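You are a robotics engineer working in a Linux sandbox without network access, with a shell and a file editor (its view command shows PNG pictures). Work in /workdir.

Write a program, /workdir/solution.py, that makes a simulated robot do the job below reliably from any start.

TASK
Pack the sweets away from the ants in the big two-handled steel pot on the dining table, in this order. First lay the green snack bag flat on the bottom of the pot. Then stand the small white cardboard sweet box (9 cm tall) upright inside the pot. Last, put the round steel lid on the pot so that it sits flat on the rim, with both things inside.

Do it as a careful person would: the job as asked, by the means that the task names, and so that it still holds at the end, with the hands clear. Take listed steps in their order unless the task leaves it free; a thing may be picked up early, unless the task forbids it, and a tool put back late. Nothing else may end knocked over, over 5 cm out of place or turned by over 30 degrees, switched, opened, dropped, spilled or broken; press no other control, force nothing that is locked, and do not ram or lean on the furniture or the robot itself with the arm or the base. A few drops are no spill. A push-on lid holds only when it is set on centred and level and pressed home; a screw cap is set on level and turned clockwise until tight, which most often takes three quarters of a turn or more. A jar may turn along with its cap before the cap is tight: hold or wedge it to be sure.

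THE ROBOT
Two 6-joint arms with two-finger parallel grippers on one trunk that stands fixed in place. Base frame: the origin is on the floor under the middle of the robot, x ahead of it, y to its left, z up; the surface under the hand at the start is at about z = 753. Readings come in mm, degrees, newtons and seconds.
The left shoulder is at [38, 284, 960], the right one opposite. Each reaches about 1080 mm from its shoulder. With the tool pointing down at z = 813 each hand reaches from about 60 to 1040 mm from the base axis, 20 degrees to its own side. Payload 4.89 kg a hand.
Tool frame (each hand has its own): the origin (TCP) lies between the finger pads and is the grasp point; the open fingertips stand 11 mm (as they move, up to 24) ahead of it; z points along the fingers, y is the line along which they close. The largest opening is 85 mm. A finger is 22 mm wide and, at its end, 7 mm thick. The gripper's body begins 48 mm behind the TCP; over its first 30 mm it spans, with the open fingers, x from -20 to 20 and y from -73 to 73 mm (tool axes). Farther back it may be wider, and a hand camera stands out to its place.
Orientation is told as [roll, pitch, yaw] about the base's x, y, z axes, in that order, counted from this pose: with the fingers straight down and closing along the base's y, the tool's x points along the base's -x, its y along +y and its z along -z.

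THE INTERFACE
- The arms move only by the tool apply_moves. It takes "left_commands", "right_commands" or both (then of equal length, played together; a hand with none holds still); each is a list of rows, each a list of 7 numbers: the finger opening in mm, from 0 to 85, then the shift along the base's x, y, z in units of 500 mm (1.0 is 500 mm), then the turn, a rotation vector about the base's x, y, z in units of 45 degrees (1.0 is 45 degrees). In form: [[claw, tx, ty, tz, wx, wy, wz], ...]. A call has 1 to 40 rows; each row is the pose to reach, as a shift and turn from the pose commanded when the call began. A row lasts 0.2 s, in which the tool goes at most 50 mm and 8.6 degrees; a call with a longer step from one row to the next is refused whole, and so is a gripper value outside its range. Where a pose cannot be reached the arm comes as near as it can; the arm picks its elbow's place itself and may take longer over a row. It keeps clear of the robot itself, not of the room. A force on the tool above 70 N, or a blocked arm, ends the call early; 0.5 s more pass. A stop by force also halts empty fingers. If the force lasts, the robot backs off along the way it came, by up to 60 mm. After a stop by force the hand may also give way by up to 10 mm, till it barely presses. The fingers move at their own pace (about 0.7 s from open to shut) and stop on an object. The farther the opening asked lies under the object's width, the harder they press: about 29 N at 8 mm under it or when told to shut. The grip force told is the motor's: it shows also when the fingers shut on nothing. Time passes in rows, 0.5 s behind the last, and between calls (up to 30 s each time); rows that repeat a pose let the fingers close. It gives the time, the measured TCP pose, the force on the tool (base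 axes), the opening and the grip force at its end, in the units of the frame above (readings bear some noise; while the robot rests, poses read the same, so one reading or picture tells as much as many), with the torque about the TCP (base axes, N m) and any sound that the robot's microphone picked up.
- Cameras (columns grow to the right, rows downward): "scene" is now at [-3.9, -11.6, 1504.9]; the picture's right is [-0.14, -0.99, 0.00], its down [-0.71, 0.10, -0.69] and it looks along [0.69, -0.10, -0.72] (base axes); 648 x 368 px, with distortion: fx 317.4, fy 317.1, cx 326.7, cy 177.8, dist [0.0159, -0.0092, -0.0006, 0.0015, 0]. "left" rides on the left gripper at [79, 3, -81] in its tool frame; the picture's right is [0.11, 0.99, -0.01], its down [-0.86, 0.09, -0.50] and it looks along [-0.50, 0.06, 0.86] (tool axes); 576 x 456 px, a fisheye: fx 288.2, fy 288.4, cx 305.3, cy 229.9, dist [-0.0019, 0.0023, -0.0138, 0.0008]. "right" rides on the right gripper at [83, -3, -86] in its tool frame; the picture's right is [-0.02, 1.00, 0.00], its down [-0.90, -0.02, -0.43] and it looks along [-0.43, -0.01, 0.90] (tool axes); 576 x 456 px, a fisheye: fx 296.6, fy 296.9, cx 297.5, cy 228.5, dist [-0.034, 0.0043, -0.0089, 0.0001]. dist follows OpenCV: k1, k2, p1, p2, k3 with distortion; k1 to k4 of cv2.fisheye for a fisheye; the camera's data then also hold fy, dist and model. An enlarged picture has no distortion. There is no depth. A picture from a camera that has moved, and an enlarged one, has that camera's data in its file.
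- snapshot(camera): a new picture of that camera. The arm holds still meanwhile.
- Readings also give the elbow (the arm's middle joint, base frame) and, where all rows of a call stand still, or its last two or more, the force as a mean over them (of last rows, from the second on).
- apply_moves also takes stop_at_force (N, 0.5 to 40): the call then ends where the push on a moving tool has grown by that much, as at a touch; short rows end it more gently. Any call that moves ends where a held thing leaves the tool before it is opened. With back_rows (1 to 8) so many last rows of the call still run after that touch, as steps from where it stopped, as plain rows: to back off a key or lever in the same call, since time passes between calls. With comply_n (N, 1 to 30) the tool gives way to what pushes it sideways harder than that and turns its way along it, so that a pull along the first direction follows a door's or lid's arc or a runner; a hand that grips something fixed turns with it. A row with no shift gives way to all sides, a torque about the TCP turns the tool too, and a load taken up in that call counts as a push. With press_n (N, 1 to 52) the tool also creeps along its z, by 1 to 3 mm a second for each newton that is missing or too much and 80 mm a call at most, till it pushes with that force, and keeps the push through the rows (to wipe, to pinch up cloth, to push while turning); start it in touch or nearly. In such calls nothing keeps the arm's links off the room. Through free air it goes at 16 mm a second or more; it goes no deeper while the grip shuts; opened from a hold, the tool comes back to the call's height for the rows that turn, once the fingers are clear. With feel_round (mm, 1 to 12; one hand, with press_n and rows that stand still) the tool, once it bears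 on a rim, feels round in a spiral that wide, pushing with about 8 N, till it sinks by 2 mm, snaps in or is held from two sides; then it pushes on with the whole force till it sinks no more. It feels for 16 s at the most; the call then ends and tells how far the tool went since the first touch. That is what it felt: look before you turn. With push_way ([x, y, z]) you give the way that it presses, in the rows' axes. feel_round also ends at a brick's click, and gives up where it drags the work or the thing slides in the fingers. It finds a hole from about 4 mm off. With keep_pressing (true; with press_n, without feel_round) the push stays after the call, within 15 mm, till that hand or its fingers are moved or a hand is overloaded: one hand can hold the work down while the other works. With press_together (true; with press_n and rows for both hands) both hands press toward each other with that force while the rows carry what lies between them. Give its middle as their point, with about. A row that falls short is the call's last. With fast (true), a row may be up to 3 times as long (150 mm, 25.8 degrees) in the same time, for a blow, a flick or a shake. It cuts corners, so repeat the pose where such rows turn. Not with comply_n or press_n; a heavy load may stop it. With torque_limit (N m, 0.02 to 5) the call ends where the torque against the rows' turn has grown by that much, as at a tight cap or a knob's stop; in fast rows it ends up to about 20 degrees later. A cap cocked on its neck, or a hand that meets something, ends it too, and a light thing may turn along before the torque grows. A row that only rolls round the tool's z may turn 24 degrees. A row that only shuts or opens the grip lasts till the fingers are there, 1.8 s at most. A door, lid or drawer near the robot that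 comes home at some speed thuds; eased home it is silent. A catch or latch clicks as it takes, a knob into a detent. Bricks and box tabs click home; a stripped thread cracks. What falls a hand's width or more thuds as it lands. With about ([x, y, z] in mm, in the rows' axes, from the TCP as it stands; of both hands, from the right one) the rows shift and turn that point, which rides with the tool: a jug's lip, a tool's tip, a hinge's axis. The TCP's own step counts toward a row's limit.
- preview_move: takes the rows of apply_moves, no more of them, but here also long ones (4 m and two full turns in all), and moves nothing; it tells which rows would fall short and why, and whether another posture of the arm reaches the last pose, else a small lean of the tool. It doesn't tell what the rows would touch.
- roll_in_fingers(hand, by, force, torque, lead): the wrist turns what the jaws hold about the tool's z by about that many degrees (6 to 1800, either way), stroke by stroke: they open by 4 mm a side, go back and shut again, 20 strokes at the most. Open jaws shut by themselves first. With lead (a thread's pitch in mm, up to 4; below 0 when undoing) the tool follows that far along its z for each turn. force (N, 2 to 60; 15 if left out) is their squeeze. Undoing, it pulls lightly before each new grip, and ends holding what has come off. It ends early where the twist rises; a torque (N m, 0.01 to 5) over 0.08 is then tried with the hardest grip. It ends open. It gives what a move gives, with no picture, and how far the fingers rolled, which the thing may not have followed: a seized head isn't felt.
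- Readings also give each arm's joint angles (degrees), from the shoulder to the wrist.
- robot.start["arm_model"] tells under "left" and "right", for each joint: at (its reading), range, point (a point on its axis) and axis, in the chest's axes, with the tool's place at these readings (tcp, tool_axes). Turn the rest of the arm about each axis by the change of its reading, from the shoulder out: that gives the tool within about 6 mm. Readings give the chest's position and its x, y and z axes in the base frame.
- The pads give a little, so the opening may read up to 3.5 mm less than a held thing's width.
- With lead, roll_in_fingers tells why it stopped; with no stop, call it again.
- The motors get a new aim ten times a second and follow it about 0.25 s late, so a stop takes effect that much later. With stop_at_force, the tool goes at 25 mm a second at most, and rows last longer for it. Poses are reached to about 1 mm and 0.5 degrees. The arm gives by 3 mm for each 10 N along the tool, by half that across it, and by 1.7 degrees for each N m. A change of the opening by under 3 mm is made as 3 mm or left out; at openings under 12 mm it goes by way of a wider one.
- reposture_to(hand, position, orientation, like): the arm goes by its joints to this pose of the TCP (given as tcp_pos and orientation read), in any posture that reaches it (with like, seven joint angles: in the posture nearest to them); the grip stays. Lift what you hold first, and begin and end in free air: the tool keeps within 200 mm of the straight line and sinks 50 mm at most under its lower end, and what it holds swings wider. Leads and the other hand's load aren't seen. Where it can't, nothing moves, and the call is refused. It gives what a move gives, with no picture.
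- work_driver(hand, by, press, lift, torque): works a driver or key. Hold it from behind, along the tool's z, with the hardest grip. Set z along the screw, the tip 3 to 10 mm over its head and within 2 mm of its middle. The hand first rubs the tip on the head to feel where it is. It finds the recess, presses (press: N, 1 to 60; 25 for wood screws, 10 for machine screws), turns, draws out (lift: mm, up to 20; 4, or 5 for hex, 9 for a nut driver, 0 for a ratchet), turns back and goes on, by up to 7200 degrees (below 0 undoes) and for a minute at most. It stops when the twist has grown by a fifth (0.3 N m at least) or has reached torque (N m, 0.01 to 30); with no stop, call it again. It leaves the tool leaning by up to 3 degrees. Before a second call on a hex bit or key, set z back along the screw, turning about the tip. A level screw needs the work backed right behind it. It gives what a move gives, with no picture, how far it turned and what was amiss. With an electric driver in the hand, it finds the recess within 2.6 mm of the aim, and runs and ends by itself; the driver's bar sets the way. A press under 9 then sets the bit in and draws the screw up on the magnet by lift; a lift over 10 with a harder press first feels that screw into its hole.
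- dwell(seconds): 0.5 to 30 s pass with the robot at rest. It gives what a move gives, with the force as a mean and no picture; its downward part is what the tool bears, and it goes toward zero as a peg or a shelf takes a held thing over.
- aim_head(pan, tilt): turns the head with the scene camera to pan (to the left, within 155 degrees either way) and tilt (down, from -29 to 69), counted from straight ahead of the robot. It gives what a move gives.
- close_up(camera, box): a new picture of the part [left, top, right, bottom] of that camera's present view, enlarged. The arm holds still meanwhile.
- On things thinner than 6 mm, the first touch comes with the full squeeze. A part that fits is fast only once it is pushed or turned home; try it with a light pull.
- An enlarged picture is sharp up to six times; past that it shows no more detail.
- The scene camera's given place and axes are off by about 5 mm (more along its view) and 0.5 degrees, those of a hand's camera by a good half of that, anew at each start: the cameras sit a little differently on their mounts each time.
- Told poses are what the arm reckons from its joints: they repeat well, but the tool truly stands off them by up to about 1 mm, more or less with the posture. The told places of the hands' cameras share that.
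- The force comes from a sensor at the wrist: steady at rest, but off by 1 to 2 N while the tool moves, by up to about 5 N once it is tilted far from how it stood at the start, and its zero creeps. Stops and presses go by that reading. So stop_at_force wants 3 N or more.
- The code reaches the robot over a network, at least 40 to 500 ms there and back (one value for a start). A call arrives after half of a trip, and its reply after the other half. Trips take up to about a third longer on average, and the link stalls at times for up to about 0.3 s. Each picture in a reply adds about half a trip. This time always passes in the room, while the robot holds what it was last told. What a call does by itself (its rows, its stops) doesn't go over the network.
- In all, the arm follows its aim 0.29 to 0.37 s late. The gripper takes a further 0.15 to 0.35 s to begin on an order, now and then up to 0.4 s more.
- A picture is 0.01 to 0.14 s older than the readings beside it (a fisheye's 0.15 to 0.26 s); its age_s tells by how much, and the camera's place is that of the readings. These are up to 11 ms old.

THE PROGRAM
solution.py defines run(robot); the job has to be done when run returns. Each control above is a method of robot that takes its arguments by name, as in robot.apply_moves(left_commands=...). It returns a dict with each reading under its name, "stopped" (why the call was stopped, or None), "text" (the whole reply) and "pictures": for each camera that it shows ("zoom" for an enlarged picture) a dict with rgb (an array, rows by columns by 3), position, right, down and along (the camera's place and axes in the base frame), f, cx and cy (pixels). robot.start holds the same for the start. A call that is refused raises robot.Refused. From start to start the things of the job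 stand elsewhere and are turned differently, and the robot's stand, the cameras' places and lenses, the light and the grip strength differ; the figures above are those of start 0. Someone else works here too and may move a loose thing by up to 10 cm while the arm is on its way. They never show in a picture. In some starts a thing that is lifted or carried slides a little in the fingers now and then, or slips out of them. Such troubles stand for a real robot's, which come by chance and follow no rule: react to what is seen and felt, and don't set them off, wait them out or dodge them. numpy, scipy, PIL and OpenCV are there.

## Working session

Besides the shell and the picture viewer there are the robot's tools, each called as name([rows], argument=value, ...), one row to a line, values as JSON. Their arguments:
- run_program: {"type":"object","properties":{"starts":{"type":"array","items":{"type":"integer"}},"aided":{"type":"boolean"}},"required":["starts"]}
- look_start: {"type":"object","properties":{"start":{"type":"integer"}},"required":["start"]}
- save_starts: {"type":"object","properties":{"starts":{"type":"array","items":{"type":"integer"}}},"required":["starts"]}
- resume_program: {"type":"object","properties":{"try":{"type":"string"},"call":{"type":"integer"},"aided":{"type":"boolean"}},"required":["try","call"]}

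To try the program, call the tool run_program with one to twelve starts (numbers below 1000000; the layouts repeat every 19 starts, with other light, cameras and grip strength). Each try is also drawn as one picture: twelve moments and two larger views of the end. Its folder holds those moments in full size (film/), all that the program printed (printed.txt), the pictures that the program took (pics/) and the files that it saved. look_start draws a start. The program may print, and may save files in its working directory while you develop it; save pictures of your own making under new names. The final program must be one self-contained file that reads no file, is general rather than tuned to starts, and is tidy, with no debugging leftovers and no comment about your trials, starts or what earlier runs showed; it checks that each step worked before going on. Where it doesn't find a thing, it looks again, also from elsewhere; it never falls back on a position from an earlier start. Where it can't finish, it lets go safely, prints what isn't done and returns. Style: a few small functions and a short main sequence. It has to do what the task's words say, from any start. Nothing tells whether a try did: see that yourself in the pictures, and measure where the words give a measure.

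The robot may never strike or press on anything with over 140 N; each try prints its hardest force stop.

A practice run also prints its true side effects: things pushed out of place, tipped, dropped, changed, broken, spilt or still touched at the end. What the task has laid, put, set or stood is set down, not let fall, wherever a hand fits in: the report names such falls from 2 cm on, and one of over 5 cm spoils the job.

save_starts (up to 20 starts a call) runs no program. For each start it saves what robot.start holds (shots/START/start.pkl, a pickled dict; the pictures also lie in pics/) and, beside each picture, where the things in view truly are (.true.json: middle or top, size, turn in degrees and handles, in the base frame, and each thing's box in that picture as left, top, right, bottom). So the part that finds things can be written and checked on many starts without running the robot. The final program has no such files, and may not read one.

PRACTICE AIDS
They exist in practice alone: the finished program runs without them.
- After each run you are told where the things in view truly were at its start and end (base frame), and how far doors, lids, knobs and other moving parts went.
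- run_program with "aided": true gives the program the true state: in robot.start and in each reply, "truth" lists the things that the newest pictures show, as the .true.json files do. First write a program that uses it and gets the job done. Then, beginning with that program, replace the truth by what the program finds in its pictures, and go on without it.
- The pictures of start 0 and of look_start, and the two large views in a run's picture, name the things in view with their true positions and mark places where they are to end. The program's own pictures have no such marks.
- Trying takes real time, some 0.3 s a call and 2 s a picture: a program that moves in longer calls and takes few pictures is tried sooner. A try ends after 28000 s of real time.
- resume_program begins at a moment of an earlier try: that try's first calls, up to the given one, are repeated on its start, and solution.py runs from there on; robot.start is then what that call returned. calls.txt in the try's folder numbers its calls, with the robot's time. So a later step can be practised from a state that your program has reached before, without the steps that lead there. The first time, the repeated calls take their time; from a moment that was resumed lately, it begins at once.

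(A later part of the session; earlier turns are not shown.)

run_program(starts=[98,101,105,107,108,111,112,113,116,120,131,139], aided=true)

```text
start 98: the program ran to its end; ended at 241 s after 120 calls; force stops 0; side effects: snack bag is still touched; picture: runs/041_start98/film.png
truly, at the start (base frame, mm): coconut candy bag middle [479.0, -9.0, 770.0]; sweet box middle [458.0, -116.0, 799.0], turned 163.0 degrees; pot lid middle [507.0, 264.0, 778.0], turned 95.0 degrees; stock pot middle [781.0, 158.0, 831.0], turned 99.0 degrees; vitamin tub middle [638.0, -179.0, 928.0], turned 145.0 degrees; milk powder tin middle [642.0, -182.0, 833.0], turned 144.0 degrees; tea glass middle [739.0, -69.0, 811.0], turned 82.0 degrees; tea box middle [471.0, -284.0, 796.0], turned 112.0 degrees; small glass middle [477.0, -353.0, 799.0], turned 83.0 degrees
truly, at the end (base frame, mm): coconut candy bag middle [408.0, 469.0, 1121.0]; stock pot top [781.0, 158.0, 761.0], turned 99.0 degrees; sweet box middle [458.0, -116.0, 799.0], turned 163.0 degrees; pot lid middle [507.0, 264.0, 778.0], turned 95.0 degrees; stock pot middle [781.0, 158.0, 831.0], turned 99.0 degrees; small glass middle [477.0, -353.0, 799.0], turned 83.0 degrees; tea box middle [471.0, -284.0, 796.0], turned 112.0 degrees
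Trouble: the bag was not found.
Not done: lay the bag flat in the pot; stand the box upright in the pot; put the lid flat on the pot's rim

start 101: the program ran to its end; ended at 321 s after 126 calls; force stops 0; side effects: none; picture: runs/041_start101/film.png
truly, at the start (base frame, mm): coconut candy bag middle [592.0, -93.0, 765.0]; sweet box middle [602.0, -301.0, 796.0], turned 155.0 degrees; pot lid middle [644.0, 152.0, 773.0], turned 108.0 degrees; stock pot middle [901.0, 41.0, 826.0], turned 74.0 degrees; vitamin tub middle [725.0, -321.0, 924.0], turned 88.0 degrees; milk powder tin middle [724.0, -326.0, 828.0], turned 88.0 degrees; tea box middle [556.0, -370.0, 794.0], turned 94.0 degrees; small glass middle [562.0, -436.0, 794.0], turned 78.0 degrees; tea glass middle [823.0, -242.0, 806.0], turned 114.0 degrees
truly, at the end (base frame, mm): pot lid middle [903.0, 40.0, 923.0], turned 109.0 degrees; stock pot middle [901.0, 41.0, 826.0], turned 74.0 degrees; small glass middle [562.0, -436.0, 794.0], turned 78.0 degrees; tea box middle [556.0, -370.0, 794.0], turned 94.0 degrees; vitamin tub middle [725.0, -321.0, 924.0], turned 88.0 degrees
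Done.

start 105: the program ran to its end; ended at 376 s after 145 calls; force stops 0; side effects: none; picture: runs/041_start105/film.png
truly, at the start (base frame, mm): coconut candy bag middle [573.0, -169.0, 755.0]; sweet box middle [686.0, -242.0, 783.0], turned -155.0 degrees; pot lid middle [605.0, 99.0, 763.0], turned 107.0 degrees; stock pot middle [875.0, 8.0, 816.0], turned 103.0 degrees; vitamin tub middle [817.0, -376.0, 916.0], turned 137.0 degrees; tea glass middle [796.0, -231.0, 796.0], turned 138.0 degrees; tea box middle [569.0, -447.0, 781.0], turned 106.0 degrees; milk powder tin middle [820.0, -379.0, 819.0], turned 137.0 degrees
truly, at the end (base frame, mm): pot lid middle [876.0, 8.0, 913.0], turned 113.0 degrees; stock pot middle [875.0, 8.0, 816.0], turned 103.0 degrees; tea box middle [569.0, -447.0, 781.0], turned 106.0 degrees; small glass middle [595.0, -513.0, 784.0], turned 94.0 degrees
Trouble: the lid is no longer where it was.
Done.

start 107: the program ran to its end; ended at 312 s after 126 calls; force stops 0; side effects: none; picture: runs/041_start107/film.png
truly, at the start (base frame, mm): coconut candy bag middle [502.0, -109.0, 757.0]; sweet box middle [528.0, -318.0, 785.0], turned 65.0 degrees; pot lid middle [526.0, 144.0, 764.0], turned 96.0 degrees; stock pot middle [800.0, 57.0, 818.0], turned 77.0 degrees; vitamin tub middle [658.0, -333.0, 919.0], turned 73.0 degrees; milk powder tin middle [656.0, -338.0, 821.0], turned 72.0 degrees; tea glass middle [773.0, -178.0, 798.0], turned 98.0 degrees; tea box middle [488.0, -388.0, 782.0], turned 98.0 degrees; small glass middle [542.0, -442.0, 785.0], turned 33.0 degrees
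truly, at the end (base frame, mm): pot lid middle [800.0, 58.0, 914.0], turned 101.0 degrees; stock pot middle [800.0, 57.0, 818.0], turned 77.0 degrees; vitamin tub middle [658.0, -333.0, 919.0], turned 73.0 degrees; tea box middle [488.0, -388.0, 782.0], turned 98.0 degrees; small glass middle [542.0, -442.0, 785.0], turned 33.0 degrees
Done.

start 108: the program ran to its end; ended at 1735 s after 617 calls; force stops 0; side effects: gum box tipped; picture: runs/041_start108/film.png
truly, at the start (base frame, mm): coconut candy bag middle [497.0, -225.0, 755.0]; sweet box middle [453.0, -391.0, 785.0], turned 154.0 degrees; pot lid middle [557.0, 28.0, 762.0], turned 105.0 degrees; stock pot middle [809.0, -72.0, 816.0], turned 84.0 degrees; vitamin tub middle [684.0, -400.0, 919.0], turned 99.0 degrees; milk powder tin middle [685.0, -404.0, 820.0], turned 99.0 degrees; tea glass middle [777.0, -322.0, 796.0], turned 85.0 degrees; tea box middle [463.0, -503.0, 783.0], turned 94.0 degrees; small glass middle [490.0, -570.0, 783.0], turned 80.0 degrees
truly, at the end (base frame, mm): coconut candy bag middle [817.0, -72.0, 759.0]; sweet box middle [498.0, -226.0, 765.0], turned 48.0 degrees; pot lid middle [557.0, 28.0, 762.0], turned 105.0 degrees; stock pot middle [809.0, -72.0, 816.0], turned 84.0 degrees; vitamin tub middle [685.0, -400.0, 919.0], turned 99.0 degrees; tea box middle [463.0, -503.0, 783.0], turned 94.0 degrees; small glass middle [490.0, -570.0, 783.0], turned 80.0 degrees
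Trouble: the load slipped out of the fingers.
Trouble: the load slipped out of the fingers.
Trouble: the box is no longer where it was.
Trouble: the load slipped out of the fingers.
Trouble: the load slipped out of the fingers.
Trouble: the box is no longer where it was.
Not done: stand the box upright in the pot; put the lid flat on the pot's rim

start 111: the program ran to its end; ended at 339 s after 127 calls; force stops 0; side effects: none; picture: runs/041_start111/film.png
truly, at the start (base frame, mm): coconut candy bag middle [513.0, -62.0, 755.0]; sweet box middle [579.0, -302.0, 786.0], turned 106.0 degrees; pot lid middle [543.0, 189.0, 763.0], turned 81.0 degrees; stock pot middle [826.0, 90.0, 817.0], turned 79.0 degrees; vitamin tub middle [686.0, -278.0, 913.0], turned 102.0 degrees; milk powder tin middle [687.0, -283.0, 818.0], turned 102.0 degrees; tea box middle [502.0, -336.0, 783.0], turned 118.0 degrees; tea glass middle [732.0, -139.0, 797.0], turned 107.0 degrees; small glass middle [531.0, -408.0, 784.0], turned 120.0 degrees
truly, at the end (base frame, mm): pot lid middle [826.0, 90.0, 913.0], turned 83.0 degrees; stock pot middle [826.0, 90.0, 817.0], turned 79.0 degrees; small glass middle [531.0, -408.0, 784.0], turned 120.0 degrees; tea box middle [502.0, -336.0, 783.0], turned 118.0 degrees; vitamin tub middle [686.0, -278.0, 913.0], turned 102.0 degrees
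Done.

start 112: the program ran to its end; ended at 351 s after 143 calls; force stops 0; side effects: none; picture: runs/041_start112/film.png
truly, at the start (base frame, mm): coconut candy bag middle [476.0, -202.0, 766.0]; sweet box middle [821.0, -282.0, 795.0], turned -131.0 degrees; pot lid middle [545.0, 57.0, 774.0], turned 96.0 degrees; stock pot middle [802.0, -86.0, 827.0], turned 102.0 degrees; vitamin tub middle [643.0, -442.0, 925.0], turned 89.0 degrees; milk powder tin middle [642.0, -447.0, 829.0], turned 89.0 degrees; tea glass middle [688.0, -323.0, 807.0], turned 39.0 degrees; tea box middle [441.0, -466.0, 793.0], turned 63.0 degrees; small glass middle [466.0, -543.0, 795.0], turned 69.0 degrees; omelette plate middle [863.0, -429.0, 766.0], turned 90.0 degrees
truly, at the end (base frame, mm): coconut candy bag middle [815.0, -88.0, 772.0]; pot lid middle [803.0, -86.0, 924.0], turned 78.0 degrees; stock pot middle [802.0, -86.0, 827.0], turned 102.0 degrees; vitamin tub middle [643.0, -442.0, 925.0], turned 89.0 degrees; tea box middle [441.0, -466.0, 793.0], turned 63.0 degrees; small glass middle [466.0, -543.0, 795.0], turned 69.0 degrees; milk powder tin middle [642.0, -447.0, 829.0], turned 89.0 degrees
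Trouble: the lid is no longer where it was.
Done.

start 113: the program ran to its end; ended at 332 s after 125 calls; force stops 0; side effects: none; picture: runs/041_start113/film.png
truly, at the start (base frame, mm): coconut candy bag middle [616.0, 7.0, 769.0]; sweet box middle [672.0, -122.0, 797.0], turned 56.0 degrees; pot lid middle [648.0, 254.0, 776.0], turned 85.0 degrees; stock pot middle [910.0, 166.0, 830.0], turned 101.0 degrees; vitamin tub middle [806.0, -220.0, 938.0], turned 137.0 degrees; tea box middle [608.0, -261.0, 795.0], turned 158.0 degrees; small glass middle [613.0, -338.0, 798.0], turned 83.0 degrees; milk powder tin middle [810.0, -223.0, 836.0], turned 137.0 degrees
truly, at the end (base frame, mm): pot lid middle [911.0, 166.0, 927.0], turned 84.0 degrees; stock pot middle [910.0, 166.0, 830.0], turned 101.0 degrees
Done.

start 116: the program ran to its end; ended at 314 s after 126 calls; force stops 0; side effects: none; picture: runs/041_start116/film.png
truly, at the start (base frame, mm): coconut candy bag middle [518.0, -111.0, 760.0]; sweet box middle [598.0, -200.0, 791.0], turned 27.0 degrees; pot lid middle [542.0, 142.0, 768.0], turned 111.0 degrees; stock pot middle [826.0, 51.0, 821.0], turned 108.0 degrees; vitamin tub middle [741.0, -358.0, 922.0], turned 49.0 degrees; tea glass middle [726.0, -195.0, 801.0], turned 108.0 degrees; tea box middle [497.0, -385.0, 789.0], turned 78.0 degrees; milk powder tin middle [738.0, -362.0, 824.0], turned 48.0 degrees; small glass middle [502.0, -455.0, 789.0], turned 81.0 degrees
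truly, at the end (base frame, mm): pot lid middle [828.0, 50.0, 918.0], turned 115.0 degrees; stock pot middle [826.0, 51.0, 821.0], turned 108.0 degrees; small glass middle [502.0, -455.0, 789.0], turned 81.0 degrees; tea box middle [497.0, -385.0, 789.0], turned 78.0 degrees; vitamin tub middle [741.0, -358.0, 922.0], turned 49.0 degrees
Done.

start 120: the program ran to its end; ended at 394 s after 150 calls; force stops 0; side effects: none; picture: runs/041_start120/film.png
truly, at the start (base frame, mm): coconut candy bag middle [592.0, -93.0, 765.0]; sweet box middle [602.0, -301.0, 796.0], turned 155.0 degrees; pot lid middle [644.0, 152.0, 773.0], turned 108.0 degrees; stock pot middle [901.0, 41.0, 826.0], turned 74.0 degrees; vitamin tub middle [725.0, -321.0, 924.0], turned 88.0 degrees; milk powder tin middle [724.0, -326.0, 828.0], turned 88.0 degrees; tea box middle [556.0, -370.0, 794.0], turned 94.0 degrees; tea glass middle [823.0, -242.0, 806.0], turned 114.0 degrees; small glass middle [562.0, -436.0, 794.0], turned 78.0 degrees; omelette plate middle [962.0, -353.0, 764.0], turned 39.0 degrees
truly, at the end (base frame, mm): pot lid middle [902.0, 40.0, 923.0], turned 111.0 degrees; stock pot middle [901.0, 41.0, 826.0], turned 74.0 degrees; small glass middle [562.0, -436.0, 794.0], turned 78.0 degrees; tea box middle [556.0, -370.0, 794.0], turned 94.0 degrees; vitamin tub middle [725.0, -321.0, 924.0], turned 88.0 degrees
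Trouble: the load slipped out of the fingers.
Done.

start 131: the program ran to its end; ended at 344 s after 124 calls; force stops 0; side effects: none; picture: runs/041_start131/film.png
truly, at the start (base frame, mm): coconut candy bag middle [476.0, -202.0, 766.0]; sweet box middle [821.0, -282.0, 795.0], turned -131.0 degrees; pot lid middle [545.0, 57.0, 774.0], turned 96.0 degrees; stock pot middle [802.0, -86.0, 827.0], turned 102.0 degrees; vitamin tub middle [643.0, -442.0, 925.0], turned 89.0 degrees; milk powder tin middle [642.0, -447.0, 829.0], turned 89.0 degrees; tea glass middle [688.0, -323.0, 807.0], turned 39.0 degrees; tea box middle [441.0, -466.0, 793.0], turned 63.0 degrees
truly, at the end (base frame, mm): coconut candy bag middle [811.0, -89.0, 772.0]; pot lid middle [803.0, -85.0, 924.0], turned 74.0 degrees; stock pot middle [802.0, -85.0, 827.0], turned 102.0 degrees; vitamin tub middle [643.0, -442.0, 925.0], turned 89.0 degrees; tea box middle [441.0, -466.0, 793.0], turned 63.0 degrees; small glass middle [466.0, -543.0, 795.0], turned 69.0 degrees; milk powder tin middle [642.0, -447.0, 829.0], turned 89.0 degrees
Done.

start 139: the program ran to its end; ended at 424 s after 163 calls; force stops 0; side effects: gum box tipped; gum box on the floor; gum box was dropped, not set down; picture: runs/041_start139/film.png
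truly, at the start (base frame, mm): coconut candy bag middle [592.0, -93.0, 765.0]; sweet box middle [602.0, -301.0, 796.0], turned 155.0 degrees; pot lid middle [644.0, 152.0, 773.0], turned 108.0 degrees; stock pot middle [901.0, 41.0, 826.0], turned 74.0 degrees; vitamin tub middle [725.0, -321.0, 924.0], turned 88.0 degrees; milk powder tin middle [724.0, -326.0, 828.0], turned 88.0 degrees; tea box middle [556.0, -370.0, 794.0], turned 94.0 degrees
truly, at the end (base frame, mm): coconut candy bag middle [917.0, 45.0, 771.0]; stock pot top [901.0, 41.0, 756.0], turned 74.0 degrees; sweet box middle [356.0, -343.0, 16.0], turned -169.0 degrees; pot lid middle [644.0, 152.0, 773.0], turned 108.0 degrees; stock pot middle [901.0, 41.0, 826.0], turned 74.0 degrees; small glass middle [562.0, -436.0, 794.0], turned 78.0 degrees; tea box middle [556.0, -370.0, 794.0], turned 94.0 degrees; vitamin tub middle [725.0, -321.0, 924.0], turned 88.0 degrees
Trouble: the load slipped out of the fingers.
Trouble: the box was not found.
Not done: stand the box upright in the pot; put the lid flat on the pot's rim
```

```bash
cd /workdir && ls && wc -l src/*.py && cat src/1_geom.py src/2_*.py
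```

```text
dev
pics
runs
shots
solution.py
src
start0
  119 src/1_geom.py
  162 src/2_vision.py
  147 src/3_things.py
  149 src/4_arm.py
  399 src/5_job.py
  976 total
"""Pack the snack bag and the sweet box into the stock pot, then put the lid on.

Lengths are in mm and angles in degrees, in the base frame. A pose is [x, y, z, roll, pitch, yaw].
"""
import collections
import contextlib
import itertools

import cv2
import numpy as np
from scipy.optimize import least_squares
from scipy.spatial.transform import Rotation

UP = np.array([0.0, 0.0, 1.0])
TOOL_DOWN = np.diag([-1.0, 1.0, -1.0])
HAND_CAMERA = np.array([81.0, 0.0, -84.0])
OPEN, WRIST_RADIUS = 85, 45

# Nominal sizes: the fits start from them and measure what matters.
TABLE_HEIGHT = 753.0
POT_RADIUS, POT_HEIGHT, POT_WALL, POT_FLOOR = 117.5, 150.0, 5.5, 5.0
LID_RADIUS, KNOB_RADIUS, KNOB_MIDDLE, KNOB_TOP = 119.0, 16.0, 37.0, 43.0
BAG_LENGTH, BAG_WIDTH, SEAL_HEIGHT = 136.0, 109.0, 16.5
BOX_SIZE = np.array([48.2, 28.9, 86.8])

# The top of the chairs' backs, and the heights at which the empty and the loaded hand pass over the table.
CHAIR_HEIGHT = TABLE_HEIGHT + 255
CLEAR_HEIGHT, CARRY_HEIGHT = CHAIR_HEIGHT + 45, CHAIR_HEIGHT + 65


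class Trouble(Exception):
    """A step did not work out."""


class Lost(Trouble):
    """A thing was searched for everywhere in vain."""


def require(condition, trouble):
    if not condition:
        raise Trouble(trouble)


# ---------------------------------------------------------------- geometry

def way(degrees):
    """Level unit vector(s) at the given bearing(s)."""
    a = np.radians(degrees)
    return np.stack([np.cos(a), np.sin(a), np.zeros_like(a)], -1)


def bearing(vector):
    return np.degrees(np.arctan2(vector[..., 1], vector[..., 0]))


def flat_length(vector):
    return np.hypot(vector[..., 0], vector[..., 1])


def unit(vector):
    return vector / (np.linalg.norm(vector, axis=-1, keepdims=True) + 1e-9)


def wrap(degrees):
    return (degrees + 180) % 360 - 180


def turn_of(angles):
    return Rotation.from_euler('xyz', angles, degrees=True)


def turn_about(vector):
    return Rotation.from_rotvec(vector, degrees=True)


def angles_of(turn):
    return turn.as_euler('xyz', degrees=True)


def tool_axes(angles):
    return turn_of(angles).as_matrix() @ TOOL_DOWN


def pose_with(point, tool_point, angles):
    """The pose(s) that put a point of the tool frame at a point of the base frame."""
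    angles = np.asarray(angles, float)
    return np.concatenate([point - tool_axes(angles) @ np.asarray(tool_point, float), angles], -1)


def placed(pose, tool_points):
    """Points of the tool frame in the base frame, for one pose or many."""
    return pose[..., None, :3] + np.asarray(tool_points, float) @ tool_axes(pose[..., 3:]).swapaxes(-1, -2)


def shifted(pose, by):
    return pose + np.r_[by, 0, 0, 0]


def chain(corners, step):
    """Points along a polyline."""
    corners = np.asarray(corners, float)
    return np.vstack([np.linspace(a, b, int(np.linalg.norm(b - a) / step) + 2) for a, b in zip(corners, corners[1:])])


def tip(width):
    """How far the fingertips stand ahead of the TCP at this opening."""
    return np.sqrt(57.5 ** 2 - (width / 2 - 5.5) ** 2) - 33.1


def hand_outline(width):
    """Points on the outside of fingers, body, plug and camera, in the tool frame."""
    end, half = tip(width), width / 2
    knuckle = np.interp(width, [0, 30, 85], [60, 65, 69])
    finger = chain([(11, half + 7, end), (11, half + 13, end - 8), (14, half + 14, end - 38), (14, half + 31, end - 48),
                    (14, knuckle, -66 - width / 4), (28, 28, -107), (28, 28, -180)], 9)
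    plug = chain([(-52, 15, -125), (-52, 15, -87), (-25, 15, -87)], 15)
    camera = chain([(40, 18, -112), (70, 18, -90), (95, 18, -81), (106, 18, -108)], 12)
    side = np.vstack([finger, finger * [-1, 1, 1], plug, camera])
    return np.vstack([side, side * [1, -1, 1]])


# ---------------------------------------------------------------- pictures

class View:
    """A picture with its camera. `error` is that camera's mounting error (shift, turn), as far as known."""

    def __init__(self, picture, error):
        self.camera, self.error = picture, error
        self.position = np.asarray(picture['position'], float)
        self.frame = np.array([picture['right'], picture['down'], picture['along']])
        rgb = cv2.GaussianBlur(np.asarray(picture['rgb'], np.float32) / 255, (0, 0), 0.8)
        self.lab = cv2.cvtColor(rgb, cv2.COLOR_RGB2Lab) * np.float32([0.7, 1, 1])
        high, low = rgb.max(-1) + 0.02, rgb.min(-1) + 0.02
        green = np.clip(8 * (rgb[..., 1] - rgb[..., ::2].max(-1)) / high - 0.6, 0, 1)
        grey = np.clip(6 * low / high - 4, 0, 1)
        self.tints = np.dstack([green, grey * np.clip(3 * high - 0.9, 0, 1), grey, np.clip(2 - 5 * high, 0, 1)])
        self.free = np.zeros(high.shape, np.float32)
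        self.free[3:-3, 3:-3] = 1
        if picture.get('model') == 'fisheye':
            rows, columns = np.indices(high.shape)
            self.free[np.hypot(columns - picture['cx'], rows - picture['cy']) > picture['f']] = 0

    def hide_hand(self, pose, width):
        """Leave out the part of the picture that the camera's own hand covers."""
        end, half = tip(width), width / 2
        pad = [(15, half - 4, end + 4), (15, half + 17, end + 4), (17, half - 4, end - 45), (17, half + 18, end - 45)]
        links = [(23, half - 4, end - 35), (23, half + 36, end - 40), (23, 72, -80), (23, 4, -80)]
        palm = [(22, 0, -48), (22, 45, -48), (40, 0, -85), (40, 45, -85)]
        for part, side in itertools.product((pad, links, palm), (1, -1)):
            corners = np.vstack([np.multiply(part, [x, side, 1]) for x in (1, -1)])
            cv2.fillConvexPoly(self.free, cv2.convexHull(self.project(placed(pose, corners)).astype(np.int32)), 0)

    def project(self, points, error=None):
        error = self.error if error is None else error
        q = ((points - self.position) @ self.frame.T - error[:3]) @ turn_about(error[3:]).as_matrix()
        x, y, z = q[..., 0], q[..., 1], q[..., 2]
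        c, k = self.camera, self.camera.get('dist')
        if c.get('model') == 'fisheye':
            r = np.hypot(x, y) + 1e-9
            angle = np.arctan2(r, z)
            scale = angle * np.polyval([*k[::-1], 1], np.minimum(angle, 1.2) ** 2) / r
            x, y = x * scale, y * scale
        else:
            x, y = (np.clip(v / np.maximum(z, 1), -1.8, 1.8) for v in (x, y))
            if k is not None:
                r2 = x * x + y * y
                scale = np.polyval([k[4], k[1], k[0], 1], np.minimum(r2, 2.2))
                x, y = (x * scale + 2 * k[2] * x * y + k[3] * (r2 + 2 * x * x),
                        y * scale + 2 * k[3] * x * y + k[2] * (r2 + 2 * y * y))
        return np.stack([c['f'] * x + c['cx'], c.get('fy', c['f']) * y + c['cy']], -1)

    def plan(self, grid):
        """What the picture shows on a level grid: edges (length = strength, angle doubled), tints, visibility."""
        pixels = self.project(grid)
        lab = sample(self.lab, pixels)
        seen = cv2.erode(sample(self.free, pixels), np.ones((3, 3)))
        gx, gy = cv2.Sobel(lab, -1, 0, 1) / 4, cv2.Sobel(lab, -1, 1, 0) / 4
        xx, yy, xy = (gx * gx).sum(-1), (gy * gy).sum(-1), (gx * gy).sum(-1)
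        edges = np.dstack([xx - yy, 2 * xy]) / (xx + yy + 12)[..., None]
        return np.dstack([edges, sample(self.tints, pixels)]) * seen[..., None], seen


GREEN, WHITE, GREY, DARK = np.eye(4)


def sample(image, pixels):
    return cv2.remap(image, pixels.astype(np.float32), None, cv2.INTER_LINEAR)


def level_grid(middle, span, cell):
    steps = np.arange(-int(span / cell), int(span / cell) + 1) * cell
    return middle + np.stack(np.meshgrid(steps, steps, [0], indexing='ij'), -1)[:, :, 0]


def overlay(views, grid):
    """The mean plan of several views: only what lies at the grid's height falls together in it."""
    plans, seen = zip(*(view.plan(grid) for view in views))
    return sum(plans) / np.maximum(sum(seen), 0.75 * len(views))[..., None]


def match(views, middle, span, shape, yaws=(0,), cell=2.5, extent=125, count=1):
    """The best places of a level shape near `middle`, as (score, point, yaw).

    shape(x, y) gives the signed distance from its outline and a list of (zone, wanted tints).
    """
    plan = overlay(views, level_grid(middle, span + extent, cell))
    local = level_grid(0, extent, cell)
    scores = []
    for yaw in yaws:
        distance, zones = shape(local @ way(yaw), local @ way(yaw + 90))
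        normal = 2 * np.arctan2(*np.gradient(distance)[::-1])
        line = np.exp(-(distance / cell) ** 2)
        tints = sum(zone[..., None] / zone.sum() * tint for zone, tint in zones)
        kernel = np.dstack([np.cos(normal) * line / line.sum(), np.sin(normal) * line / line.sum(), tints])
        scores.append(sum(cv2.matchTemplate(plan[..., i].astype(np.float32), kernel[..., i].astype(np.float32), cv2.TM_CCORR)
                          for i in range(6) if kernel[..., i].any()))
    best, which, found = np.max(scores, 0), np.argmax(scores, 0), []
    for _ in range(count):
        i, j = np.unravel_index(best.argmax(), best.shape)
        found.append((best[i, j], middle + cell * np.array([i - len(best) // 2, j - len(best) // 2, 0]), yaws[which[i, j]]))
        cv2.circle(best, (int(j), int(i)), int(40 / cell), -9, -1)
    return found


def find_edges(view, points, tangents, reach, light):
    """The strongest edge within `reach` across each point of an outline: pixel, normal per mm, strength, seen."""
    pixels = view.project(points)
    normals = unit(view.project(points + tangents) - pixels)[:, ::-1] * [1, -1]
    scale = view.camera['f'] / np.linalg.norm(points - view.position, axis=1, keepdims=True)
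    steps = np.linspace(-1, 1, 41)
    line = pixels[:, None] + (np.maximum(reach * scale, 1.5) * steps)[..., None] * normals[:, None]
    change = sample(view.lab, line + normals[:, None]) - sample(view.lab, line - normals[:, None])
    contrast = np.linalg.norm(change * [light, 1, 1], axis=-1)
    peaks = (contrast[:, 1:-1] >= contrast[:, :-2]) & (contrast[:, 1:-1] > contrast[:, 2:])
    best = (peaks * contrast[:, 1:-1] * (1 - 0.5 * steps[1:-1] ** 2)).argmax(1) + 1
    rows, seen = np.arange(len(points)), sample(view.free, line).min(1) > 0.9
    strength = np.clip((contrast[rows, best] - 1.5) / 4, 0, 1) * peaks.any(1) * seen
    return line[rows, best], normals / np.maximum(scale, 0.7), strength, seen


def fit(views, outline, guess, spread, reaches=(6, 3, 2), light=1.0, calibrate=False):
    """Fit outline(values, eye) -> (points, tangents) to the edges in the views; a zero tangent hides its point.

    Returns the values and the share of the visible outline that lies on edges. `light` weighs brightness against
    colour. With `calibrate`, the mounting error of the views' camera is fitted too.
    """
    n = len(guess)
    prior = np.r_[guess, np.zeros(6 * calibrate)]
    spread = np.r_[spread, [3, 3, 3, 0.4, 0.4, 0.4] * calibrate]
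    values = prior.copy()

    def misses(x):
        return np.concatenate([((view.project(outline(x[:n], view.position)[0], x[n:] if calibrate else None) - pixels)
                                * normals).sum(1) for view, (pixels, normals, _, _) in zip(views, edges)])

    def residuals(x):
        miss = misses(x)
        return np.r_[strength * miss / np.sqrt(1 + (2 * miss / reach) ** 2), (x - prior) / spread]

    for reach in reaches:
        edges = [find_edges(view, *outline(values[:n], view.position), reach, light) for view in views]
        shown = np.concatenate([outline(values[:n], view.position)[1].any(1) & edge[3] for view, edge in zip(views, edges)])
        strength = np.concatenate([edge[2] for edge in edges]) * shown
        values = least_squares(residuals, values, x_scale=spread, max_nfev=12).x
        if calibrate:
            views[0].error[:] = values[n:]
    return values[:n], (strength * (abs(misses(values)) < 1.5)).sum() / max(shown.sum(), 0.2 * len(shown))


def standing_edges(views, middle, span):
    """The highest points near `middle` (on the table) at which all views show the same edge in the same colour."""
    ground = level_grid(middle, span, 2.5)
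    tops = np.zeros(ground.shape[:2], np.float32)
    for height in range(36, 230, 4):
        grid = ground + height * UP
        edges = flat_length(np.mean([view.plan(grid)[0] for view in views], 0))
        scatter = np.linalg.norm(np.std([sample(view.lab, view.project(grid)) for view in views], 0), axis=-1)
        _, labels, stats, _ = cv2.connectedComponentsWithStats(np.uint8((edges > 0.7) & (scatter < 9)))
        tops[(labels > 0) & (stats[labels, cv2.CC_STAT_AREA] >= 10)] = height
    tops = cv2.dilate(tops, np.ones((2, 2)))[::2, ::2]
    return (ground[::2, ::2] + tops[..., None] * UP)[tops > 0]
```

```bash
cd /workdir && cat src/3_*.py src/4_*.py
```

```text
# ---------------------------------------------------------------- the things
# Each see_...(views, near, span) searches within `span` of `near`, a point on the surface that the thing rests on.
# It returns the thing's fitted values, which begin with x, y, z, or None.

def circle(middle, radius, count=90):
    around = np.arange(count) * 360 / count
    return middle + radius * way(around), way(around + 90)


def pot_outline(pot, eye=None):
    """pot: the middle of the rim and its radius."""
    return circle(pot[:3], pot[3])


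def near_rim(pot, eye):
    points, tangents = pot_outline(pot)
    return points, tangents * ((points - pot[:3]) @ (eye - pot[:3]) > 0)[:, None]


def see_pot(views, near, span):
    def shape(x, y):
        distance = np.hypot(x, y) - POT_RADIUS + 1
        return distance, [(distance < -7, 0.3 * (GREY + GREEN))]

    score, middle, _ = match(views, near + POT_HEIGHT * UP, span, shape)[0]
    pot, support = fit(views, pot_outline, np.r_[middle, POT_RADIUS], [20, 20, 0.5, 2], light=0.2)
    return pot if score > 0.45 and support > 0.45 else None


def on_lid(lid, points):
    """lid: the middle of its underside, its radius and its roll and pitch."""
    return lid[:3] + turn_of([lid[4], lid[5], 0]).apply(points)


def lid_outline(lid, eye):
    edge, along = circle(np.zeros(3), lid[3])
    edge[:, 2] = 3 * (edge @ (eye - lid[:3]) < lid[3] ** 2)
    knob, around = circle(KNOB_TOP * UP, KNOB_RADIUS, 16)
    return on_lid(lid, np.vstack([edge, knob])), np.vstack([along, around])


def lid_shape(x, y):
    distance = np.hypot(x, y) - LID_RADIUS
    return distance, [(distance < -8, 0.3 * GREY)]


def see_lid(views, near, span):
    _, middle, _ = match(views, near, span, lid_shape)[0]
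    spread = [20, 20, 5, 1, 3, 3] if len(views) > 1 else [20, 20, 0.3, 1, 0.05, 0.05]
    lid, support = fit(views, lid_outline, np.r_[middle, LID_RADIUS, 0, 0], spread, (12, 8, 4, 2))
    _, knob = fit(views, lambda top, eye: circle(top, KNOB_RADIUS, 24), on_lid(lid, KNOB_TOP * UP), [2, 2, 2], (4, 2))
    return lid if support > 0.5 and knob > (0.55 if len(views) > 1 else 0.3) else None


BAG_CORNERS = np.array([(1, 1, 0), (-1, 1, 0), (-1, -1, 0), (1, -1, 0)]) * [BAG_LENGTH / 2, BAG_WIDTH / 2, 0]


def bag_sides(bag):
    """bag: its middle at the seals' height, its yaw and each corner's offset.

    Returns the sides' middles, their vectors from corner to corner and their outward normals; 1 and 3 are the seals.
    """
    corners = bag[:3] + turn_about(bag[3] * UP).apply(BAG_CORNERS + bag[4:].reshape(4, 3))
    sides = np.roll(corners, -1, 0) - corners
    return corners + sides / 2, sides, unit(np.cross(sides, UP))


def off_bag(bag, points):
    """How far the points lie outside the bag, seen from above."""
    middles, _, outward = bag_sides(bag)
    return (points @ outward.T - (middles * outward).sum(1)).max(-1)


def bag_outline(bag, eye=None):
    middles, sides, outward = bag_sides(bag)
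    along = np.linspace(-0.42, 0.42, 21)[:, None, None]
    waist = np.array([[1], [0], [1], [0]]) * ((6 - 18 * along ** 2) * outward + 2 * UP)
    return (middles + along * sides - waist).reshape(-1, 3), np.tile(unit(sides), (21, 1))


def see_bag(views, near, span):
    def shape(x, y):
        distance = np.maximum(abs(x) - BAG_LENGTH / 2, abs(y) - 49 - x * x / 800)
        inside = distance < -2
        return distance, [(inside & (x > -32) & (x < 56), GREEN), (inside & (x < -38), 0.4 * (WHITE - GREEN)),
                          ((distance > 3) & (distance < 15), -0.6 * GREEN)]

    score, middle, yaw = match(views, near + SEAL_HEIGHT * UP, span, shape, range(0, 360, 6), cell=4)[0]
    if score < (1.0 if len(views) > 1 else 1.25):
        return None
    spread = [20, 20, 0.5, 10] + [3, 3, 6 if len(views) > 1 else 0.5] * 4
    return fit(views, bag_outline, np.r_[middle, yaw, np.zeros(12)], spread, (8, 5, 3))[0]


def box_turn(box):
    """box: its middle, its yaw, its three sizes, and the roll and pitch that tell on which face it rests."""
    return turn_of([box[7], box[8], box[3]])


def stands(box):
    return box is not None and box_turn(box).apply(UP)[2] > np.cos(np.radians(7))


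def box_outline(box, eye):
    turn, half = box_turn(box), box[4:7] / 2
    eye = turn.inv().apply(eye - box[:3])
    points, tangents = [], []
    for axis, a, b in itertools.product(range(3), (1, -1), (1, -1)):
        edge, along = np.roll([0, a, b], axis), np.eye(3)[axis]
        points.append((edge + np.linspace(-0.8, 0.8, (7, 5, 9)[axis])[:, None] * along) * half)
        tangents.append(np.tile(along * (edge * eye > half).any(), (len(points[-1]), 1)))
    return box[:3] + turn.apply(np.vstack(points)), turn.apply(np.vstack(tangents))


def foot_is_darker(views, box):
    """Whether the dark band that is printed low on the box's wide faces lies at this model's foot."""
    turn, darker = box_turn(box), 0
    for view, end in itertools.product(views, (1, -1)):
        facing = unit(turn.inv().apply(view.position - box[:3]))[1]
        strip = np.linspace([-0.3, 0.5, 0.4], [0.3, 0.5, 0.4], 9) * [1, np.sign(facing), end] * box[4:7]
        light = sample(view.lab, view.project(box[:3] + turn.apply(strip))[None])[..., 0].mean()
        darker += end * light * max(abs(facing) - 0.15, 0)
    return darker > 0


# The faces on which the box may rest: roll, pitch, play in height and tilt, least share of the outline on edges.
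BOX_RESTS = [(0, 0, 1, 0.62), (90, 0, 5, 0.7), (0, 90, 1, 0.7)]


def see_box(views, near, span):
    def shape(x, y):
        distance = np.maximum(abs(x) - length / 2, abs(y) - width / 2)
        return distance, [(distance < -2, 0.5 * WHITE + 0.2 * GREY), ((distance > 4) & (distance < 14), -0.5 * WHITE)]

    best, best_score = None, 1.65
    for roll, pitch, play, least in BOX_RESTS:
        length, width, height = abs(turn_of([roll, pitch, 0]).apply(BOX_SIZE))
        spread = [10, 10, play, 15, 1, 0.7, 2, play, play] if len(views) > 1 else [10, 10, 1, 15, 1, 0.7, 2, 0.01, 0.01]
        for score, top, yaw in match(views, near + height * UP, span, shape, range(0, 180, 10), extent=65, count=2):
            box, support = fit(views, box_outline, np.r_[top - height / 2 * UP, yaw, BOX_SIZE, roll, pitch], spread, (5, 4, 3, 2))
            if support > least and score + support > best_score:
                box[3] += 180 * (roll != pitch and not foot_is_darker(views, box))
                box[4:7] = unit(BOX_SIZE) * np.linalg.norm(box[4:7])
                best, best_score = box, score + support
    return best


# ---------------------------------------------------------------- the arms

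Posture = collections.namedtuple('Posture', 'heading stretch twist joints')


class Arm:
    """One arm with its gripper and camera."""

    MAX_STRETCH = 800

    def __init__(self, robot, name):
        self.robot, self.name, self.side = robot, name, 1 if name == 'left' else -1
        self.base = np.add(robot.start['chest position'], robot.start['arm_model'][name]['point'][0])
        self.rest = np.array([420, 500 * self.side, TABLE_HEIGHT + 420, 0, 0, 0])
        self.reply, self.width = robot.start, OPEN
        self.camera_error, self.table = np.zeros(6), None
        self.taken_at = None

    def read(self, key):
        return self.reply[f'{self.name}_{key}']

    @property
    def pose(self):
        return np.r_[self.read('tcp_pos'), self.read('orientation')]

    def posture(self, pose):
        """At the pose(s): the arm's heading, its stretch, its last joint's angle and the middles of its three wrist joints."""
        frame = tool_axes(pose[..., 3:])
        wrist = pose[..., :3] - 242 * frame[..., 2] - self.base
        heading = bearing(wrist) + self.side * np.degrees(np.arcsin(134 / np.maximum(135, flat_length(wrist))))
        across = way(heading + 90)
        link = unit(np.cross(frame[..., 2], across))
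        joints = np.stack([wrist, wrist - 100 * link, wrist - 100 * link + 134 * self.side * across])
        twist = np.degrees(np.arctan2(-(link * frame[..., 1]).sum(-1), -(link * frame[..., 0]).sum(-1)))
        return Posture(heading, np.linalg.norm(joints[2], axis=-1), twist, self.base + joints)

    def reaches(self, pose, headroom=0):
        _, stretch, twist, joints = self.posture(shifted(pose, headroom * UP))
        return (stretch < self.MAX_STRETCH) & (flat_length(joints[0] - self.base) > 250) & (abs(twist) < 155)

    def leaned(self, pose, pivot=(0, 0, 0)):
        """The pose, with the hand leaned toward the shoulder about a tool point as far as the reach demands."""
        point = placed(pose, [pivot])[0]
        for lean in range(0, 60, 2):
            turn = turn_about(lean * way(bearing(point - self.base) - 90)) * turn_of(pose[3:])
            leaned = pose_with(point, pivot, angles_of(turn))
            if self.posture(leaned).stretch < self.MAX_STRETCH - 5:
                break
        return leaned

    def unwound(self, pose):
        """The pose as position, lean and yaw, with the yaw counted as the wrist can turn."""
        heading, _, twist, _ = self.posture(pose)
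        turn = turn_of(pose[3:])
        yaw = 2 * np.degrees(np.arctan2(*turn.as_quat()[2:]))
        lean = (turn * turn_about(-yaw * UP)).as_rotvec(degrees=True)
        return np.r_[pose[:3], lean[:2], heading + twist + wrap(yaw - heading - twist)]

    def play(self, poses, widths, slack=8, **options):
        """Go through the poses, one row each. Returns False where a touch stopped the hand."""
        for first in range(0, len(poses), 40):
            start, part = self.pose, poses[first:first + 40]
            turns = (turn_of(part[:, 3:]) * turn_of(start[3:]).inv()).as_rotvec(degrees=True)
            rows = np.c_[widths[first:first + 40], (part - start)[:, :3] / 500, turns / 45]
            self.reply = self.robot.apply_moves(**{f'{self.name}_commands': rows.tolist()}, **options)
            self.width = rows[-1, 0]
            if 'left the tool' in str(self.reply['stopped']):
                self.taken_at = None
                raise Trouble('the load slipped out of the fingers')
            if self.reply['stopped']:
                return False
            require(np.linalg.norm((self.pose - part[-1])[:3]) < slack, f'the {self.name} hand fell short of its goal')
        return True

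    def glide(self, *goals, width=None, step=40, **options):
        """Go through the goals in straight lines. Returns False where a touch stopped the hand."""
        path = [self.unwound(self.pose)]
        for goal in map(self.unwound, goals):
            change = goal - path[-1]
            count = max(np.linalg.norm(change[:3]) / step, (np.hypot(*change[3:5]) + abs(change[5])) / 8)
            path.extend(np.linspace(path[-1], goal, int(count) + 2)[1:])
        path = np.array(path[1:])
        path[:, 3:] = angles_of(turn_about(path[:, 3:] * [1, 1, 0]) * turn_about(path[:, 3:] * UP))
        return self.play(path, [self.width if width is None else width] * len(path), **options)

    def move(self, *goals, **options):
        require(self.glide(*goals, **options), f'the {self.name} hand met something on its way')

    def above(self, pose, height=CLEAR_HEIGHT):
        return self.leaned(np.r_[pose[:2], max(pose[2], height), pose[3:]])

    def travel(self, goal, height=CLEAR_HEIGHT, **options):
        """Go up to a clear height, across and down to the goal."""
        self.move(self.above(self.pose, height), self.above(goal, height), goal, **options)

    def approach(self, goal, width):
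        """Come down among the things on the table slowly, ready to stop at a touch."""
        self.travel(self.above(goal), width=width)
        self.move(goal, step=10, stop_at_force=8)

    def touch_down(self, lowest):
        """Creep to the lowest pose until two touches in a row come at the same height."""
        height = np.inf
        for _ in range(5):
            require(not self.glide(lowest, step=0.8, stop_at_force=3.5), 'nothing was felt under the hand')
            if abs(self.pose[2] - height) < 1.5:
                break
            height = self.pose[2]

    def grip(self, width):
        self.play(np.array([self.pose] * 3), [width] * 3)
        return self.read('width')

    def set_down(self, pose, width):
        """Set the load down by touch at about this pose, open and draw back."""
        self.move(shifted(pose, 40 * UP), shifted(pose, 22 * UP), step=5, stop_at_force=7)
        self.touch_down(shifted(pose, -10 * UP))
        self.release(width)

    def release(self, width):
        self.taken_at = None
        self.grip(width)
        self.move(shifted(self.pose, 55 * UP), step=8)

    def withdraw(self):
        """Put back what the hand still holds and go to the rest pose, out of the other arm's way."""
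        if self.taken_at is not None:
            self.travel(self.leaned(shifted(self.taken_at, 120 * UP)), CARRY_HEIGHT, step=20)
            self.glide(self.taken_at, step=4, stop_at_force=5)
            self.release(min(self.read('width') + 25, OPEN))
        if np.linalg.norm(self.pose - self.rest) > 10:
            self.travel(self.rest)

    def view(self):
        view = View(self.robot.snapshot(camera=self.name)['pictures'][self.name], self.camera_error)
        view.hide_hand(self.pose, self.read('width'))
        return view

    def survey(self, point, stations):
        """Pictures of a point from stations given as (distance, turn, roll, pitch)."""
        views = []
        for distance, turn, roll, pitch in stations:
            sight = HAND_CAMERA + distance * np.array([-0.2, 0, 0.98])
            angles = angles_of(turn_of([roll, pitch, bearing(point - self.base)]) * turn_about(turn * UP))
            self.travel(self.leaned(pose_with(point, sight, angles), sight), width=OPEN, slack=200)
            views.append(self.view())
        return views
```

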